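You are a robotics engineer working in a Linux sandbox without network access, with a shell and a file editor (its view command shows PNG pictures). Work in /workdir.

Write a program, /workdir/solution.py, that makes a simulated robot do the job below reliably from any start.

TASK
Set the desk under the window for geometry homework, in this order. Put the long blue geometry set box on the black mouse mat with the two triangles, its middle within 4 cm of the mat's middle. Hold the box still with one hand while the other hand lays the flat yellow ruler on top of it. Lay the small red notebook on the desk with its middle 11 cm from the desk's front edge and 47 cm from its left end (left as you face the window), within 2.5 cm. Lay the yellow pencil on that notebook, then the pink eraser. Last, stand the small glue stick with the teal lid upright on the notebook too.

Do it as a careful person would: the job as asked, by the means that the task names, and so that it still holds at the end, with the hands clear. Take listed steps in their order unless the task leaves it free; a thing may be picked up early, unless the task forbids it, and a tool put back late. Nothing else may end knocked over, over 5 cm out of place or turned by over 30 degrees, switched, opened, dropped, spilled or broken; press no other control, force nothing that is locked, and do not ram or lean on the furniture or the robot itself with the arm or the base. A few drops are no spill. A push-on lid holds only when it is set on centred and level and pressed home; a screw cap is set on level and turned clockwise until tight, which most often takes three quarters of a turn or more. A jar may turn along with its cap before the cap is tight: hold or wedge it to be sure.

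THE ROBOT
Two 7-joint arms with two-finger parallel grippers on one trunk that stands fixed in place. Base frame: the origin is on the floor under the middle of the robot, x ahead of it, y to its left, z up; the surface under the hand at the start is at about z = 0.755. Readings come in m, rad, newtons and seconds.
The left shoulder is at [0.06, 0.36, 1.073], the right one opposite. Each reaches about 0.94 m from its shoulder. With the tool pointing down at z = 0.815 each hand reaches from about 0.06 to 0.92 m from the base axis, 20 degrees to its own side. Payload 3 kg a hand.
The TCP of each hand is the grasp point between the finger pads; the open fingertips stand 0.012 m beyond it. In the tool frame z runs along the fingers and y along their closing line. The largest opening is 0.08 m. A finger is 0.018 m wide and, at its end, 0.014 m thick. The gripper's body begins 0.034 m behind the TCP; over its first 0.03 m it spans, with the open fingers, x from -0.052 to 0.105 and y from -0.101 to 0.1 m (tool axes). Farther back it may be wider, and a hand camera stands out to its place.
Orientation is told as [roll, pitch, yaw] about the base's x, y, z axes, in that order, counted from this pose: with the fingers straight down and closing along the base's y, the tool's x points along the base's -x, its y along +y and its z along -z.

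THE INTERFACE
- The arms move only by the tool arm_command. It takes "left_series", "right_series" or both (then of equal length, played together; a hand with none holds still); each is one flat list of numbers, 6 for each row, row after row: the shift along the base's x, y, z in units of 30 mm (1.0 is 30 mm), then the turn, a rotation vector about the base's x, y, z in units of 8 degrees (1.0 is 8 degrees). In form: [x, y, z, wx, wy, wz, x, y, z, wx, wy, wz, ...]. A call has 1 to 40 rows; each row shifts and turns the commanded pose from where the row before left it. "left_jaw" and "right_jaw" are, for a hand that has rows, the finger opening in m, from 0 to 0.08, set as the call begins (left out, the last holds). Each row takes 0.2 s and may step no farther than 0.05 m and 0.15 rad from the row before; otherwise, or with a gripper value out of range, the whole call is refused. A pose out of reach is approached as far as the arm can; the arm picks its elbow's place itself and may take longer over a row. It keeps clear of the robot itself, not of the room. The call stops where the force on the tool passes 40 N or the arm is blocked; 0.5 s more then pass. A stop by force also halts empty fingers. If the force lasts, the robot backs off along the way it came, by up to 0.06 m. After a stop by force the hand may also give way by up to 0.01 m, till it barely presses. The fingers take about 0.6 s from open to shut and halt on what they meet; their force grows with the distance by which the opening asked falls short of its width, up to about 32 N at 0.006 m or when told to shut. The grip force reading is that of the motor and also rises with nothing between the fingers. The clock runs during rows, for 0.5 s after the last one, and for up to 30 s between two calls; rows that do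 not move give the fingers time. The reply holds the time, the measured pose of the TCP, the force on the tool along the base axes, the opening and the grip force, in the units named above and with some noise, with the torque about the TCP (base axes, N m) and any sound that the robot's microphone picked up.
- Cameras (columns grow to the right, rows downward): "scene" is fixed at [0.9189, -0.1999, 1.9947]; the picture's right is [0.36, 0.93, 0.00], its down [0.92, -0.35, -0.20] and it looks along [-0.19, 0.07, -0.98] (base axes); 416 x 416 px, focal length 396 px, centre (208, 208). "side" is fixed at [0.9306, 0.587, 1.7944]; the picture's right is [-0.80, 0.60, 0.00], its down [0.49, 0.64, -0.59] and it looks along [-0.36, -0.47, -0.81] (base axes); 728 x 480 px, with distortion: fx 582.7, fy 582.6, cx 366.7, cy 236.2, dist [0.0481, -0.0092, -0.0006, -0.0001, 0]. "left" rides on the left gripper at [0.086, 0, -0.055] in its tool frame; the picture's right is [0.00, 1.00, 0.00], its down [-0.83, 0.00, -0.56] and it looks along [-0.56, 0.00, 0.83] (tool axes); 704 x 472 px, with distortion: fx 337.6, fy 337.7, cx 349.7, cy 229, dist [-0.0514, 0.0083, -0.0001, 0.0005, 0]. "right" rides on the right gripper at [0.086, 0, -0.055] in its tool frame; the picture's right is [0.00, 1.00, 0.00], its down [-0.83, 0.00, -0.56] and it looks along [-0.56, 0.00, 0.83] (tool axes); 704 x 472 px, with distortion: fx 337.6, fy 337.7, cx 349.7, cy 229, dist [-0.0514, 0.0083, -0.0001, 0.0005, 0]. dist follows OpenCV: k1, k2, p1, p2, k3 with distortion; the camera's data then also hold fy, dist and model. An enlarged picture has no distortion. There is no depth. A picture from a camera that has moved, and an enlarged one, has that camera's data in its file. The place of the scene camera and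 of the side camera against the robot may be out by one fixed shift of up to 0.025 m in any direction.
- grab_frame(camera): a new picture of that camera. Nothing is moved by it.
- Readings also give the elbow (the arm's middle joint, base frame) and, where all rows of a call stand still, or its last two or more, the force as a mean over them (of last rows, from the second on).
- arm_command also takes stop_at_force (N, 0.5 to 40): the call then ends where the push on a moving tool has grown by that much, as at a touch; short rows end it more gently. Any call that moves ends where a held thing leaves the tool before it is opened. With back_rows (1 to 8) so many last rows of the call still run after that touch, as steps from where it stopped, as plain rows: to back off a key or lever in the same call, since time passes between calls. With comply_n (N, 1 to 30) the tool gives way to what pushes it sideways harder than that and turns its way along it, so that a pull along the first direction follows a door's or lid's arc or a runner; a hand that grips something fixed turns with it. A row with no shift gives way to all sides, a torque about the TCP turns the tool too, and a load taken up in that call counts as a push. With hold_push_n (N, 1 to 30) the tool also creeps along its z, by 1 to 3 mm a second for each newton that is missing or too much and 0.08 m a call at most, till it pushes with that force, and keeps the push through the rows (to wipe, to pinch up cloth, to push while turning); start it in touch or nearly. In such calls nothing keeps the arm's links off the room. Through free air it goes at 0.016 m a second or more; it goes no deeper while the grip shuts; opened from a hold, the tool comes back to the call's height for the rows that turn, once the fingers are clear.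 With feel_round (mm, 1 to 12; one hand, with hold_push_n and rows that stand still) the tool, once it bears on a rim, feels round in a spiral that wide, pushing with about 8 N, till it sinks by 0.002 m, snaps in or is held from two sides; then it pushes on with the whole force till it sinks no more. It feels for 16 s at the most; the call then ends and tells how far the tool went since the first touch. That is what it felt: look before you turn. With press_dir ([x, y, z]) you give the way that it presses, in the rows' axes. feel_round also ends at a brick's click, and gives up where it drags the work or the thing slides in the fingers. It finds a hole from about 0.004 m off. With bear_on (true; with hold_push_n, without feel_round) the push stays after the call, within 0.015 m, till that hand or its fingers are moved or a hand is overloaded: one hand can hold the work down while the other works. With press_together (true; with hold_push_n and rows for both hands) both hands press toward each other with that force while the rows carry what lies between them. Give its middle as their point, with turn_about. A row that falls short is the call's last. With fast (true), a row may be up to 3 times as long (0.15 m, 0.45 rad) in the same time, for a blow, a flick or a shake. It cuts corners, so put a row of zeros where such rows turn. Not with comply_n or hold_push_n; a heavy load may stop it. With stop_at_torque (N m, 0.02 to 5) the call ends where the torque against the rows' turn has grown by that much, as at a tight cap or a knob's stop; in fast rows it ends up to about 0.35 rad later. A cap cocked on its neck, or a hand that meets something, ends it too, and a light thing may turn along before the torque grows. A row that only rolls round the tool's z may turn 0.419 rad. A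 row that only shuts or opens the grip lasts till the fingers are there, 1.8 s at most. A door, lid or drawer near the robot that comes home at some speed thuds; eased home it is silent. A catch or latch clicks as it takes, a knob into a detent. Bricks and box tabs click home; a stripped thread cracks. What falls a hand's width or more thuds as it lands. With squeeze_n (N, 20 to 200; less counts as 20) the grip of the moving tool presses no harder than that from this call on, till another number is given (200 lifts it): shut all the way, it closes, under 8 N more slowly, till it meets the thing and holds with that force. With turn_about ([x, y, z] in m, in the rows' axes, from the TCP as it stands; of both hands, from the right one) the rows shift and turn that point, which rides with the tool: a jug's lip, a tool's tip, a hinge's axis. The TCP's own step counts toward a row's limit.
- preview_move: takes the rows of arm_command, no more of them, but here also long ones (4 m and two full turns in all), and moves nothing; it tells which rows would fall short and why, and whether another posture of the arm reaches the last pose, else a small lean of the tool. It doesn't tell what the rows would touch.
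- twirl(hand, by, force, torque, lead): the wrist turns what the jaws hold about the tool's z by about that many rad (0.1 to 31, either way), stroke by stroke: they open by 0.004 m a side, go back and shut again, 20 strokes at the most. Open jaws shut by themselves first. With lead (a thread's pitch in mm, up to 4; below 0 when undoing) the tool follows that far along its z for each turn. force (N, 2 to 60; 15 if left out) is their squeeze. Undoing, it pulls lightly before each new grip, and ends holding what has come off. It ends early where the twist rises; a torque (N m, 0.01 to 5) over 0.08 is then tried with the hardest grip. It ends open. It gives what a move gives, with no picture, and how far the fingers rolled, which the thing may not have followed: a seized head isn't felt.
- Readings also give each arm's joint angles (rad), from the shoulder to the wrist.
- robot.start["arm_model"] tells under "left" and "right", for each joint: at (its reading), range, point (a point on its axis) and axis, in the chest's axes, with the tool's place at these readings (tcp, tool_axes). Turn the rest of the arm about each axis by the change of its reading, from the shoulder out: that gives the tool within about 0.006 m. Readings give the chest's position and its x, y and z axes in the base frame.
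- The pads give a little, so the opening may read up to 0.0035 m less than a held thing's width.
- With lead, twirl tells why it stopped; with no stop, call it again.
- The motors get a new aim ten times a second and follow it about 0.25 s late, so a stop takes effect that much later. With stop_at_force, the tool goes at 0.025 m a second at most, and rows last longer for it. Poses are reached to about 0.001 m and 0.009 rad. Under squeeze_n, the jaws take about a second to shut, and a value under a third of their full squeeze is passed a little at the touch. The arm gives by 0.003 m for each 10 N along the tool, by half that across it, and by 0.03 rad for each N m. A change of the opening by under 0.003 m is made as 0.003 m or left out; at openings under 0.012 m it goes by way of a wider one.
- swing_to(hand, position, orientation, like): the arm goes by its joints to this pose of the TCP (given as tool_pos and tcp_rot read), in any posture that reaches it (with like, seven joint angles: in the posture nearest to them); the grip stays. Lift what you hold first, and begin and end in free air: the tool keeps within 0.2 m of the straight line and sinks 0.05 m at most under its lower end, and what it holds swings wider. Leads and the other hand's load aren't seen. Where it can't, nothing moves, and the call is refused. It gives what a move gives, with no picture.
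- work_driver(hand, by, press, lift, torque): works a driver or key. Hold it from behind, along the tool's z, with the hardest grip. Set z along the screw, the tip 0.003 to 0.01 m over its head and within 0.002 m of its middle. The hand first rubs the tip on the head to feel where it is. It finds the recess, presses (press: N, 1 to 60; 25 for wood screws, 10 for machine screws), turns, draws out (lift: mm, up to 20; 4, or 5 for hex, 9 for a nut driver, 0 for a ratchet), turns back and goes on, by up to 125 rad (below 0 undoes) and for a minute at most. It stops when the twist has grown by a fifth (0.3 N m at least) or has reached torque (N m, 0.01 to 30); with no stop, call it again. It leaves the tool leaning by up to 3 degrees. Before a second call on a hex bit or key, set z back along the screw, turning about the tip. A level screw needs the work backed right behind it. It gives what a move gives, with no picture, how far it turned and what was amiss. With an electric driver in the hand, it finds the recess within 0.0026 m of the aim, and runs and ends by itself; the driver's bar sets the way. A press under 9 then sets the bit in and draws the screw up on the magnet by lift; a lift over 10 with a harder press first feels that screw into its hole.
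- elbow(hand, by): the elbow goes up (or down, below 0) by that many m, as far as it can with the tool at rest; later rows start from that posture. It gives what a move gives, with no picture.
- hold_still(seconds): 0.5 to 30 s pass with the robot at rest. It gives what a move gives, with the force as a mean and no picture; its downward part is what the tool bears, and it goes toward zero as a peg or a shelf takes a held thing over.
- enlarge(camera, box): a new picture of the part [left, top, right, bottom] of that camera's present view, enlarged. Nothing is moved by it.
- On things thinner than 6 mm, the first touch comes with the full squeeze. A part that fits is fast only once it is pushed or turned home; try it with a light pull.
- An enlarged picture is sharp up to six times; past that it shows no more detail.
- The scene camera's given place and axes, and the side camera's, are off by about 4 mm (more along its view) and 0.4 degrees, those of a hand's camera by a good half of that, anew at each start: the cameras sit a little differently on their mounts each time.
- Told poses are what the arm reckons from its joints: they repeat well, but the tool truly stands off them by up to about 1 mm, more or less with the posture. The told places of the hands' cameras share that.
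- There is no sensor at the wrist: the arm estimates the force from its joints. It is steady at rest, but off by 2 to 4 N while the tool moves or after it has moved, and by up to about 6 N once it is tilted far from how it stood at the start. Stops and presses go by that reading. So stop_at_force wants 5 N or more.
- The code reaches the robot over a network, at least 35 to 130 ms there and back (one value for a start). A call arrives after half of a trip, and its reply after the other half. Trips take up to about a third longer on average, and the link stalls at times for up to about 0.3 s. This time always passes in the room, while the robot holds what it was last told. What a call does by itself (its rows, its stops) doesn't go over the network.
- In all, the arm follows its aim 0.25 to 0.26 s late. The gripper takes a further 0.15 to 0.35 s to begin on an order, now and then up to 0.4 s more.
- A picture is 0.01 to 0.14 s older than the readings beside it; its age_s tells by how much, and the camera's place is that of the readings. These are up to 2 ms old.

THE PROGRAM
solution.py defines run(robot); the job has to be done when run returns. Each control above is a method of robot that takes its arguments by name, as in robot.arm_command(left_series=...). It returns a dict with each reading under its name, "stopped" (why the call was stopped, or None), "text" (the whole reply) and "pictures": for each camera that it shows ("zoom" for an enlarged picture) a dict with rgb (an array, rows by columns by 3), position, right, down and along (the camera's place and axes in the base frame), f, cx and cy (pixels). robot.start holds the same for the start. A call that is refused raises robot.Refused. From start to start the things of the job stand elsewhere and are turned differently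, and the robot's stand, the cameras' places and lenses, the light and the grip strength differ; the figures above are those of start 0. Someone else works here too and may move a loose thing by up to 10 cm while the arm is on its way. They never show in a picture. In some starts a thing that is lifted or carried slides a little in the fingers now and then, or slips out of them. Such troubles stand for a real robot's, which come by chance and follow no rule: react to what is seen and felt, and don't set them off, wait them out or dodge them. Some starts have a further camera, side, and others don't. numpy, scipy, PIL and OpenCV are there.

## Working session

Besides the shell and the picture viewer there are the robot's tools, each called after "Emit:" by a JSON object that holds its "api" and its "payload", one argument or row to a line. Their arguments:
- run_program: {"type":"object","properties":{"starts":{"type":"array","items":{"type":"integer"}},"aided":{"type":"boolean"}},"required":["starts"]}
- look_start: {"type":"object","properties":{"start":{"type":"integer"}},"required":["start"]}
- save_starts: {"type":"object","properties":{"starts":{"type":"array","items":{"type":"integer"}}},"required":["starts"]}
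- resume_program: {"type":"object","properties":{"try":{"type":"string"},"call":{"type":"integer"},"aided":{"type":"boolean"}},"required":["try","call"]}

Start 0 reads:
clock: 0.0
left_tool_pos: [0.6085, 0.2966, 1.0631]
left_tcp_rot: [0.0, 0.0, 0.0]
left_wrist_force: [0.0, 0.0, 0.0]
left_torque: [0.0, 0.0, 0.0]
left_width: 0.0801
left_finger_force: 0.1
left_joint angles: [0.047, 0.021, 0.07, 2.063, -0.002, 1.056, 0.117]
left_elbow: [0.1492, 0.35, 1.3871]
right_tool_pos: [0.5351, -0.2494, 1.0558]
right_tcp_rot: [0.0, 0.0, 0.0]
right_wrist_force: [0.0, 0.0, 0.0]
right_torque: [0.0, 0.0, 0.0]
right_width: 0.0801
right_finger_force: 0.1
right_joint angles: [0.127, -0.161, 0.098, 2.295, 0.019, 1.007, 0.215]
right_elbow: [0.0888, -0.3479, 1.3981]
chest position: [0.0001, 0.0002, 1.0731]
chest axes: [[1.0, 0.0, 0.0], [0.0, 1.0, 0.0], [0.0, 0.0, 1.0]]
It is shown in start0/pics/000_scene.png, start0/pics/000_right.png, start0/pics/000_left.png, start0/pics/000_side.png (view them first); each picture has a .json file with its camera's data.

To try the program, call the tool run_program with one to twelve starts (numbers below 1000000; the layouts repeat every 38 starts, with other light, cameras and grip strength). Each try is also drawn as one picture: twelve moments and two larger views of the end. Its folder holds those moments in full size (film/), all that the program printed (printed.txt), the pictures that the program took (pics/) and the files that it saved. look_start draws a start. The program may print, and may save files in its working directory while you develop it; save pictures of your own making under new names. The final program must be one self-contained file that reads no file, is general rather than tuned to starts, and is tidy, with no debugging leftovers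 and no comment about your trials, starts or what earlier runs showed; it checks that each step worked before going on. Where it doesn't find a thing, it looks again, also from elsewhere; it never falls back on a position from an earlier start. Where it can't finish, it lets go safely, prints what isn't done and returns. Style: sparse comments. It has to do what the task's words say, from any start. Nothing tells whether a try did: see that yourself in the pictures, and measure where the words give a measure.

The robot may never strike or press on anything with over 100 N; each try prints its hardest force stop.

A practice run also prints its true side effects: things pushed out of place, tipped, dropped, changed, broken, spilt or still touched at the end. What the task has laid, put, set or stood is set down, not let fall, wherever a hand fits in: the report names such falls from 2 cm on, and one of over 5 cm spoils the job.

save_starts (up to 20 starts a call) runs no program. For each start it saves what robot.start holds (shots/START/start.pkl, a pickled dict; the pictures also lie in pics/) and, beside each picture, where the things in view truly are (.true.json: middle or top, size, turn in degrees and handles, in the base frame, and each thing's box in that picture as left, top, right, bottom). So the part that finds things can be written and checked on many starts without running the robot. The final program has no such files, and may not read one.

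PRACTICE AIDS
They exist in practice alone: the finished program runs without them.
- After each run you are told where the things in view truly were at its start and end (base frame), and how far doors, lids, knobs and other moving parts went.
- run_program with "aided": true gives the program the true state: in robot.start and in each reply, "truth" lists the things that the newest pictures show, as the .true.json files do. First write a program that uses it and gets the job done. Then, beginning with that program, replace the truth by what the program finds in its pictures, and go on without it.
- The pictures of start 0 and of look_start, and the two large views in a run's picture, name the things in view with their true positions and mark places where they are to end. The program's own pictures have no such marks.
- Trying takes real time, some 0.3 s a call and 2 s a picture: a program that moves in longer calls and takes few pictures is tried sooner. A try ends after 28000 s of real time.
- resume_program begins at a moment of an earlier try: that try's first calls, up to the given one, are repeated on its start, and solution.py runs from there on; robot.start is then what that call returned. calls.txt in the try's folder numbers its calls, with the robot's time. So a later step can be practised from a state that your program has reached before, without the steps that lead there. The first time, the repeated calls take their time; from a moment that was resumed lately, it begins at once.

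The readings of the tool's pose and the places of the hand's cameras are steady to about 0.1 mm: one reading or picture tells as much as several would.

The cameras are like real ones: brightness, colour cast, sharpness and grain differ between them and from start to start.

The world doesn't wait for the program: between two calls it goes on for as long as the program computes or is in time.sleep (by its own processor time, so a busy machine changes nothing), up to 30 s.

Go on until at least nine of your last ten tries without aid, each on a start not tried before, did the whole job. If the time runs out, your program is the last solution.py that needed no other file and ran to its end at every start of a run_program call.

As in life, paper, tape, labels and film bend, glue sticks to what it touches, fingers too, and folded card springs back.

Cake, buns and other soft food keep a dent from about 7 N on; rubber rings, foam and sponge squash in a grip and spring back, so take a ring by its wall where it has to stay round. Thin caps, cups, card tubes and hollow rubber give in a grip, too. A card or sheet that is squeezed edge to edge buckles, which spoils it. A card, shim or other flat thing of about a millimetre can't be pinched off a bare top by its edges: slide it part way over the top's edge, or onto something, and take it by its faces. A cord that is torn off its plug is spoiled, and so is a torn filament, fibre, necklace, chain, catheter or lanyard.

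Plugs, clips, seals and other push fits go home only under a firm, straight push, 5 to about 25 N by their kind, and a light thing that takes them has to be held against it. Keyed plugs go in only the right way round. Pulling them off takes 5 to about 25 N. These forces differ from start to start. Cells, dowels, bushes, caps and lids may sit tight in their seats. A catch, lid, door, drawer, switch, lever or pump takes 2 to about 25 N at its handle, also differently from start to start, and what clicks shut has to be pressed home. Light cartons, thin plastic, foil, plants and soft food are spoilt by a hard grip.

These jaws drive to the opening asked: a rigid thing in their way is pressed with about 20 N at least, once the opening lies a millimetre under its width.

```bash
cd /workdir; ls -laR . | head -50; cat start0/pics/*.json; nproc; free -g; python3 -c "import cv2, scipy, numpy; print(cv2.__version__, scipy.__version__, numpy.__version__)"; pip list 2>/dev/null
```

```text
.:
total 16
drwxr-xr-x  4 agent agent 4096 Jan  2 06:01 .
drwxr-xr-x 22 root  root  4096 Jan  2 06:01 ..
drwxr-xr-x  2 agent agent 4096 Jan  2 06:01 pics
drwxr-xr-x  3 agent agent 4096 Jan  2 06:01 start0

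./pics:
total 8
drwxr-xr-x 2 agent agent 4096 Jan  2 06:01 .
drwxr-xr-x 4 agent agent 4096 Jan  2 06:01 ..

./start0:
total 12
drwxr-xr-x 3 agent agent 4096 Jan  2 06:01 .
drwxr-xr-x 4 agent agent 4096 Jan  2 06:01 ..
drwxr-xr-x 2 agent agent 4096 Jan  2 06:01 pics

./start0/pics:
total 1696
drwxr-xr-x 2 agent agent   4096 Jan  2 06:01 .
drwxr-xr-x 3 agent agent   4096 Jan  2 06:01 ..
-rw-r--r-- 1 agent agent    275 Jan  1  1970 000_left.json
-rw-r--r-- 1 agent agent 400895 Jan  1  1970 000_left.png
-rw-r--r-- 1 agent agent    276 Jan  1  1970 000_right.json
-rw-r--r-- 1 agent agent 442975 Jan  1  1970 000_right.png
-rw-r--r-- 1 agent agent    198 Jan  1  1970 000_scene.json
-rw-r--r-- 1 agent agent 296737 Jan  1  1970 000_scene.png
-rw-r--r-- 1 agent agent    275 Jan  1  1970 000_side.json
-rw-r--r-- 1 agent agent 562608 Jan  1  1970 000_side.png
{"position": [0.5242, 0.297, 1.1182], "right": [0.0007, 1.0, -0.0003], "down": [0.8264, -0.0004, 0.5631], "along": [0.5631, -0.0007, -0.8264], "f": 337.6, "cx": 349.7, "cy": 229.0, "fy": 337.7, "dist": [-0.0514, 0.0083, -0.0001, 0.0005, 0], "model": "radial", "age_s": 0.109}{"position": [0.4489, -0.2504, 1.1102], "right": [0.0013, 1.0, -0.0003], "down": [0.8263, -0.001, 0.5633], "along": [0.5633, -0.0009, -0.8263], "f": 337.6, "cx": 349.7, "cy": 229.0, "fy": 337.7, "dist": [-0.0514, 0.0083, -0.0001, 0.0005, 0], "model": "radial", "age_s": 0.095}{"position": [0.9189, -0.1999, 1.9947], "right": [0.3558, 0.9346, 0.0], "down": [0.9155, -0.3485, -0.2009], "along": [-0.1877, 0.0715, -0.9796], "f": 396.5, "cx": 208.0, "cy": 208.0, "age_s": 0.079}{"position": [0.9306, 0.587, 1.7944], "right": [-0.7963, 0.6049, 0.0], "down": [0.4894, 0.6443, -0.5877], "along": [-0.3555, -0.468, -0.8091], "f": 582.7, "cx": 366.7, "cy": 236.2, "fy": 582.6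, "dist": [0.0481, -0.0092, -0.0006, -0.0001, 0], "model": "radial", "age_s": 0.09}2
               total        used        free      shared  buff/cache   available
Mem:               3           0           3           0           0           3
Swap:              0           0           0
4.12.0 1.16.1 2.3.5
```

View /workdir/start0/pics/000_scene.png

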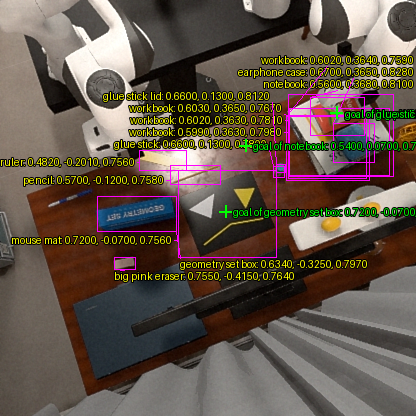

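View /workdir/start0/pics/000_right.png

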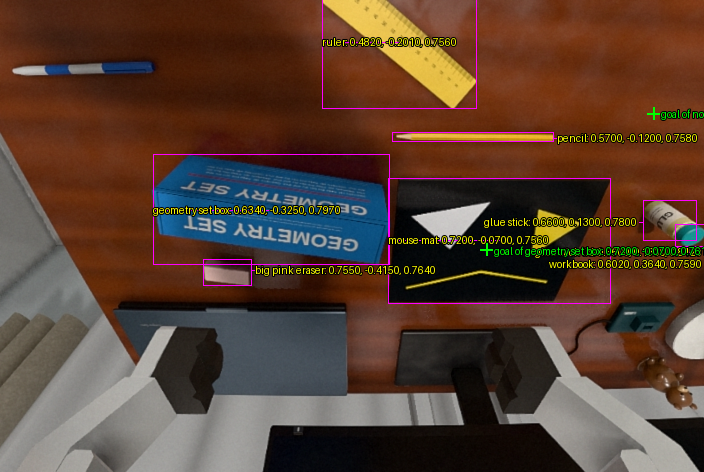

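View /workdir/start0/pics/000_left.png

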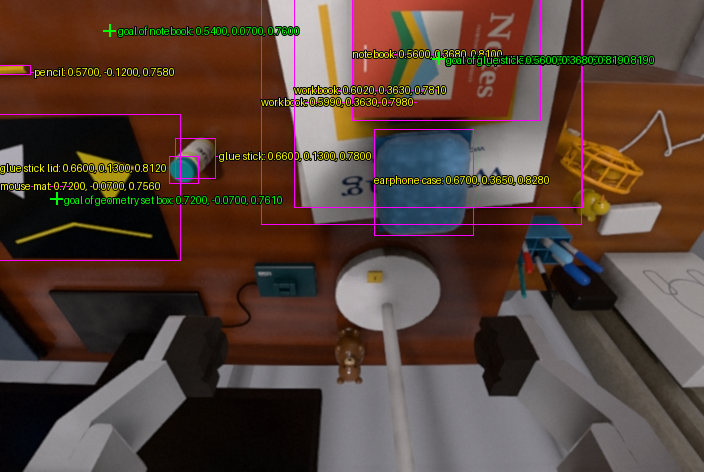

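View /workdir/start0/pics/000_side.png

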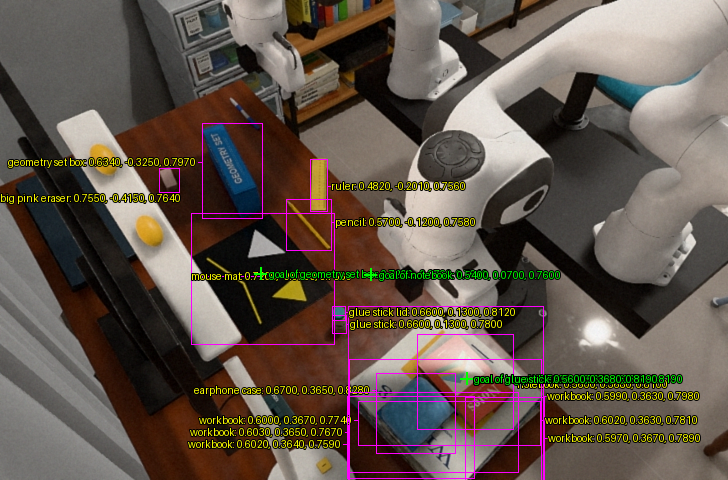

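Emit:
{"api": "save_starts", "payload": {
  "starts": [0,1,2,3,4,5,6,7,8,9,10,11,12,13,14,15,16,17,18,19]
}}

```text
shots/0: start.pkl, pics/000_scene.true.json, pics/000_right.true.json, pics/000_left.true.json, pics/000_side.true.json
shots/1: start.pkl, pics/000_scene.true.json, pics/000_right.true.json, pics/000_left.true.json, pics/000_side.true.json
shots/2: start.pkl, pics/000_scene.true.json, pics/000_right.true.json, pics/000_left.true.json, pics/000_side.true.json
shots/3: start.pkl, pics/000_scene.true.json, pics/000_right.true.json, pics/000_left.true.json, pics/000_side.true.json
shots/4: start.pkl, pics/000_scene.true.json, pics/000_right.true.json, pics/000_left.true.json, pics/000_side.true.json
shots/5: start.pkl, pics/000_scene.true.json, pics/000_right.true.json, pics/000_left.true.json, pics/000_side.true.json
shots/6: start.pkl, pics/000_scene.true.json, pics/000_right.true.json, pics/000_left.true.json, pics/000_side.true.json
shots/7: start.pkl, pics/000_scene.true.json, pics/000_right.true.json, pics/000_left.true.json, pics/000_side.true.json
shots/8: start.pkl, pics/000_scene.true.json, pics/000_right.true.json, pics/000_left.true.json, pics/000_side.true.json
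shots/9: start.pkl, pics/000_scene.true.json, pics/000_right.true.json, pics/000_left.true.json, pics/000_side.true.json
shots/10: start.pkl, pics/000_scene.true.json, pics/000_right.true.json, pics/000_left.true.json, pics/000_side.true.json
shots/11: start.pkl, pics/000_scene.true.json, pics/000_right.true.json, pics/000_left.true.json, pics/000_side.true.json
shots/12: start.pkl, pics/000_scene.true.json, pics/000_right.true.json, pics/000_left.true.json, pics/000_side.true.json
shots/13: start.pkl, pics/000_scene.true.json, pics/000_right.true.json, pics/000_left.true.json, pics/000_side.true.json
shots/14: start.pkl, pics/000_scene.true.json, pics/000_right.true.json, pics/000_left.true.json, pics/000_side.true.json
shots/15: start.pkl, pics/000_scene.true.json, pics/000_right.true.json, pics/000_left.true.json, pics/000_side.true.json
shots/16: start.pkl, pics/000_scene.true.json, pics/000_right.true.json, pics/000_left.true.json, pics/000_side.true.json
shots/17: start.pkl, pics/000_scene.true.json, pics/000_right.true.json, pics/000_left.true.json, pics/000_side.true.json
shots/18: start.pkl, pics/000_scene.true.json, pics/000_right.true.json, pics/000_left.true.json, pics/000_side.true.json
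shots/19: start.pkl, pics/000_scene.true.json, pics/000_right.true.json, pics/000_left.true.json, pics/000_side.true.json
```

```bash
cd /workdir; ls -R shots/0; cat shots/0/pics/000_scene.true.json; echo; python3 -c "
import pickle
s=pickle.load(open('shots/0/start.pkl','rb'))
for k,v in s.items():
    if k=='pictures':
        for c,p in v.items(): print(c,{a:(b.shape if hasattr(b,'shape') else b) for a,b in p.items()})
    else: print(k,repr(v))
"
```

```text
shots/0:
pics
start.pkl

shots/0/pics:
000_left.json
000_left.png
000_left.true.json
000_right.json
000_right.png
000_right.true.json
000_scene.json
000_scene.png
000_scene.true.json
000_side.json
000_side.png
000_side.true.json
{"time_s": 0.0, "things": [{"name": "geometry set box", "centre": [0.634, -0.325, 0.797], "size": [0.22, 0.05, 0.085], "yaw": -100.0, "tilt": 0, "foot_top_z": [0.755, 0.84], "box": [97, 196, 176, 231]}, {"name": "mouse mat", "centre": [0.72, -0.07, 0.756], "size": [0.25, 0.2, 0.003], "yaw": -90.0, "tilt": 0, "foot_top_z": [0.755, 0.758], "box": [178, 170, 276, 257]}, {"name": "ruler", "centre": [0.482, -0.201, 0.756], "size": [0.16, 0.034, 0.003], "yaw": 55.0, "tilt": 0, "foot_top_z": [0.755, 0.758], "box": [139, 150, 186, 170]}, {"name": "notebook", "centre": [0.56, 0.368, 0.81], "size": [0.097, 0.139, 0.013], "yaw": 1.0, "tilt": 0, "foot_top_z": [0.803, 0.816], "box": [310, 97, 364, 135]}, {"name": "window desk", "top": [0.74, -0.05, 0.755], "size": [1.12, 0.56], "yaw": -90.0}, {"name": "pencil", "centre": [0.57, -0.12, 0.758], "size": [0.172, 0.008, 0.007], "yaw": -90.0, "tilt": 0, "foot_top_z": [0.755, 0.762], "box": [170, 165, 220, 184]}, {"name": "big pink eraser", "centre": [0.755, -0.415, 0.764], "size": [0.06, 0.026, 0.018], "yaw": 81.0, "tilt": 0, "foot_top_z": [0.755, 0.773],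 "box": [114, 257, 135, 269]}, {"name": "glue stick", "centre": [0.66, 0.13, 0.78], "size": [0.026, 0.026, 0.051], "yaw": -90.0, "tilt": 0, "foot_top_z": [0.755, 0.806], "box": [273, 166, 284, 177]}, {"name": "earphone case", "centre": [0.67, 0.365, 0.828], "size": [0.085, 0.1, 0.05], "yaw": -85.0, "tilt": 0, "foot_top_z": [0.803, 0.853], "box": [333, 123, 374, 162]}, {"name": "workbook", "centre": [0.599, 0.363, 0.798], "size": [0.242, 0.238, 0.01], "yaw": -83.0, "tilt": 0, "foot_top_z": [0.793, 0.803], "box": [288, 94, 393, 176]}, {"name": "workbook", "centre": [0.597, 0.367, 0.789], "size": [0.239, 0.234, 0.008], "yaw": -84.0, "tilt": 0, "foot_top_z": [0.785, 0.793]}, {"name": "workbook", "centre": [0.602, 0.363, 0.781], "size": [0.244, 0.234, 0.007], "yaw": -90.0, "tilt": 0, "foot_top_z": [0.778, 0.785], "box": [289, 108, 389, 175]}, {"name": "workbook", "centre": [0.6, 0.367, 0.774], "size": [0.238, 0.234, 0.008], "yaw": -86.0, "tilt": 0, "foot_top_z": [0.77, 0.778]}, {"name": "workbook", "centre": [0.603, 0.365, 0.767], "size": [0.244, 0.234, 0.006], "yaw": -86.0, "tilt": 0, "foot_top_z": [0.763, 0.77], "box": [288, 115, 366, 178]}, {"name": "glue stick lid", "centre": [0.66, 0.13, 0.812], "size": [0.024, 0.024, 0.011], "yaw": -90.0, "tilt": 0, "foot_top_z": [0.806, 0.817], "box": [276, 164, 285, 172]}, {"name": "workbook", "centre": [0.602, 0.364, 0.759], "size": [0.243, 0.239, 0.008], "yaw": -83.0, "tilt": 0, "foot_top_z": [0.755, 0.763], "box": [286, 116, 369, 180]}]}
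stopped None
text 'clock: 0.0\nleft_tool_pos: [0.6085, 0.2966, 1.0631]\nleft_tcp_rot: [0.0, 0.0, 0.0]\nleft_wrist_force: [0.0, 0.0, 0.0]\nleft_torque: [0.0, 0.0, 0.0]\nleft_width: 0.0801\nleft_finger_force: 0.1\nleft_joint angles: [0.047, 0.021, 0.07, 2.063, -0.002, 1.056, 0.117]\nleft_elbow: [0.1492, 0.35, 1.3871]\nright_tool_pos: [0.5351, -0.2494, 1.0558]\nright_tcp_rot: [0.0, 0.0, 0.0]\nright_wrist_force: [0.0, 0.0, 0.0]\nright_torque: [0.0, 0.0, 0.0]\nright_width: 0.0801\nright_finger_force: 0.1\nright_joint angles: [0.127, -0.161, 0.098, 2.295, 0.019, 1.007, 0.215]\nright_elbow: [0.0888, -0.3479, 1.3981]\nchest position: [0.0001, 0.0002, 1.0731]\nchest axes: [[1.0, 0.0, 0.0], [0.0, 1.0, 0.0], [0.0, 0.0, 1.0]]'
clock 0.0
left_tool_pos [0.6085, 0.2966, 1.0631]
left_tcp_rot [0.0, 0.0, 0.0]
left_wrist_force [0.0, 0.0, 0.0]
left_torque [0.0, 0.0, 0.0]
left_width 0.0801
left_finger_force 0.1
left_joint angles [0.047, 0.021, 0.07, 2.063, -0.002, 1.056, 0.117]
left_elbow [0.1492, 0.35, 1.3871]
right_tool_pos [0.5351, -0.2494, 1.0558]
right_tcp_rot [0.0, 0.0, 0.0]
right_wrist_force [0.0, 0.0, 0.0]
right_torque [0.0, 0.0, 0.0]
right_width 0.0801
right_finger_force 0.1
right_joint angles [0.127, -0.161, 0.098, 2.295, 0.019, 1.007, 0.215]
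right_elbow [0.0888, -0.3479, 1.3981]
chest position [0.0001, 0.0002, 1.0731]
chest axes [[1.0, 0.0, 0.0], [0.0, 1.0, 0.0], [0.0, 0.0, 1.0]]
scene {'position': (3,), 'right': (3,), 'down': (3,), 'along': (3,), 'f': 396.5, 'cx': 208.0, 'cy': 208.0, 'age_s': 0.079, 'rgb': (416, 416, 3)}
right {'position': (3,), 'right': (3,), 'down': (3,), 'along': (3,), 'f': 337.6, 'cx': 349.7, 'cy': 229.0, 'fy': 337.7, 'dist': (5,), 'model': 'radial', 'age_s': 0.095, 'rgb': (472, 704, 3)}
left {'position': (3,), 'right': (3,), 'down': (3,), 'along': (3,), 'f': 337.6, 'cx': 349.7, 'cy': 229.0, 'fy': 337.7, 'dist': (5,), 'model': 'radial', 'age_s': 0.109, 'rgb': (472, 704, 3)}
side {'position': (3,), 'right': (3,), 'down': (3,), 'along': (3,), 'f': 582.7, 'cx': 366.7, 'cy': 236.2, 'fy': 582.6, 'dist': (5,), 'model': 'radial', 'age_s': 0.09, 'rgb': (480, 728, 3)}
arm_model {'left': {'at': [0.04643, 0.02164, 0.06894, 2.0635, -0.00175, 1.05645, 0.11711], 'range': [[-2.86234, 2.86234], [-1.72788, 1.72788], [-2.86234, 2.86234], [0.10472, 3.03687], [-2.86234, 2.86234], [-0.57596, 3.12414], [-3.64774, 2.07694]], 'point': [[0.06, 0.36, 0.0], [0.06, 0.36, 0.0], [0.0668, 0.3597, 0.3159], [0.1488, 0.3502, 0.3141], [0.5212, 0.3068, 0.1971], [0.5212, 0.3068, 0.1971], [0.6086, 0.2966, 0.0901]], 'axis': [[0.0, 0.0, -1.0], [0.0465, 0.9989, 0.0], [-0.0216, 0.001, -0.9998], [0.1152, 0.9933, -0.0015], [-0.8648, 0.101, 0.4919], [0.1161, 0.9932, 0.0001], [-0.0001, -0.0001, 1.0]], 'slides': [False, False, False, False, False, False, False], 'tcp': [0.6086, 0.2966, -0.0099], 'tool_axes': [[-1.0, -0.0008, -0.0001], [-0.0008, 1.0, 0.0001], [0.0001, 0.0001, -1.0]]}, 'right': {'at': [0.12758, -0.16109, 0.09791, 2.29476, 0.0185, 1.00723, 0.21433], 'range': [[-2.86234, 2.86234], [-1.72788, 1.72788], [-2.86234, 2.86234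], [0.10472, 3.03687], [-2.86234, 2.86234], [-0.57596, 3.12414], [-3.64774, 2.07694]], 'point': [[0.06, -0.36, 0.0], [0.06, -0.36, 0.0], [0.0097, -0.3665, 0.3119], [0.0891, -0.3481, 0.3251], [0.449, -0.2682, 0.1897], [0.449, -0.2682, 0.1897], [0.535, -0.2495, 0.0827]], 'axis': [[0.0, 0.0, 1.0], [-0.1273, 0.9919, 0.0], [-0.1592, -0.0204, 0.987], [-0.2223, 0.9749, -0.0157], [0.8261, 0.1798, -0.5341], [-0.2127, 0.9771, 0.0], [0.0001, 0.0, -1.0]], 'slides': [False, False, False, False, False, False, False], 'tcp': [0.535, -0.2495, -0.0173], 'tool_axes': [[-1.0, 0.0001, -0.0001], [0.0001, 1.0, 0.0], [0.0001, 0.0, -1.0]]}}
```

Emit:
{"api": "save_starts", "payload": {
  "starts": [20,21,22,23,24,25,26,27,28,29,30,31,32,33,34,35,36,37,38,39]
}}

```text
shots/20: start.pkl, pics/000_scene.true.json, pics/000_right.true.json, pics/000_left.true.json, pics/000_side.true.json
shots/21: start.pkl, pics/000_scene.true.json, pics/000_right.true.json, pics/000_left.true.json, pics/000_side.true.json
shots/22: start.pkl, pics/000_scene.true.json, pics/000_right.true.json, pics/000_left.true.json, pics/000_side.true.json
shots/23: start.pkl, pics/000_scene.true.json, pics/000_right.true.json, pics/000_left.true.json, pics/000_side.true.json
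shots/24: start.pkl, pics/000_scene.true.json, pics/000_right.true.json, pics/000_left.true.json, pics/000_side.true.json
shots/25: start.pkl, pics/000_scene.true.json, pics/000_right.true.json, pics/000_left.true.json, pics/000_side.true.json
shots/26: start.pkl, pics/000_scene.true.json, pics/000_right.true.json, pics/000_left.true.json, pics/000_side.true.json
shots/27: start.pkl, pics/000_scene.true.json, pics/000_right.true.json, pics/000_left.true.json, pics/000_side.true.json
shots/28: start.pkl, pics/000_scene.true.json, pics/000_right.true.json, pics/000_left.true.json, pics/000_side.true.json
shots/29: start.pkl, pics/000_scene.true.json, pics/000_right.true.json, pics/000_left.true.json, pics/000_side.true.json
shots/30: start.pkl, pics/000_scene.true.json, pics/000_right.true.json, pics/000_left.true.json, pics/000_side.true.json
shots/31: start.pkl, pics/000_scene.true.json, pics/000_right.true.json, pics/000_left.true.json, pics/000_side.true.json
shots/32: start.pkl, pics/000_scene.true.json, pics/000_right.true.json, pics/000_left.true.json, pics/000_side.true.json
shots/33: start.pkl, pics/000_scene.true.json, pics/000_right.true.json, pics/000_left.true.json, pics/000_side.true.json
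shots/34: start.pkl, pics/000_scene.true.json, pics/000_right.true.json, pics/000_left.true.json, pics/000_side.true.json
shots/35: start.pkl, pics/000_scene.true.json, pics/000_right.true.json, pics/000_left.true.json, pics/000_side.true.json
shots/36: start.pkl, pics/000_scene.true.json, pics/000_right.true.json, pics/000_left.true.json, pics/000_side.true.json
shots/37: start.pkl, pics/000_scene.true.json, pics/000_right.true.json, pics/000_left.true.json, pics/000_side.true.json
shots/38: start.pkl, pics/000_scene.true.json, pics/000_right.true.json, pics/000_left.true.json, pics/000_side.true.json
shots/39: start.pkl, pics/000_scene.true.json, pics/000_right.true.json, pics/000_left.true.json, pics/000_side.true.json
```

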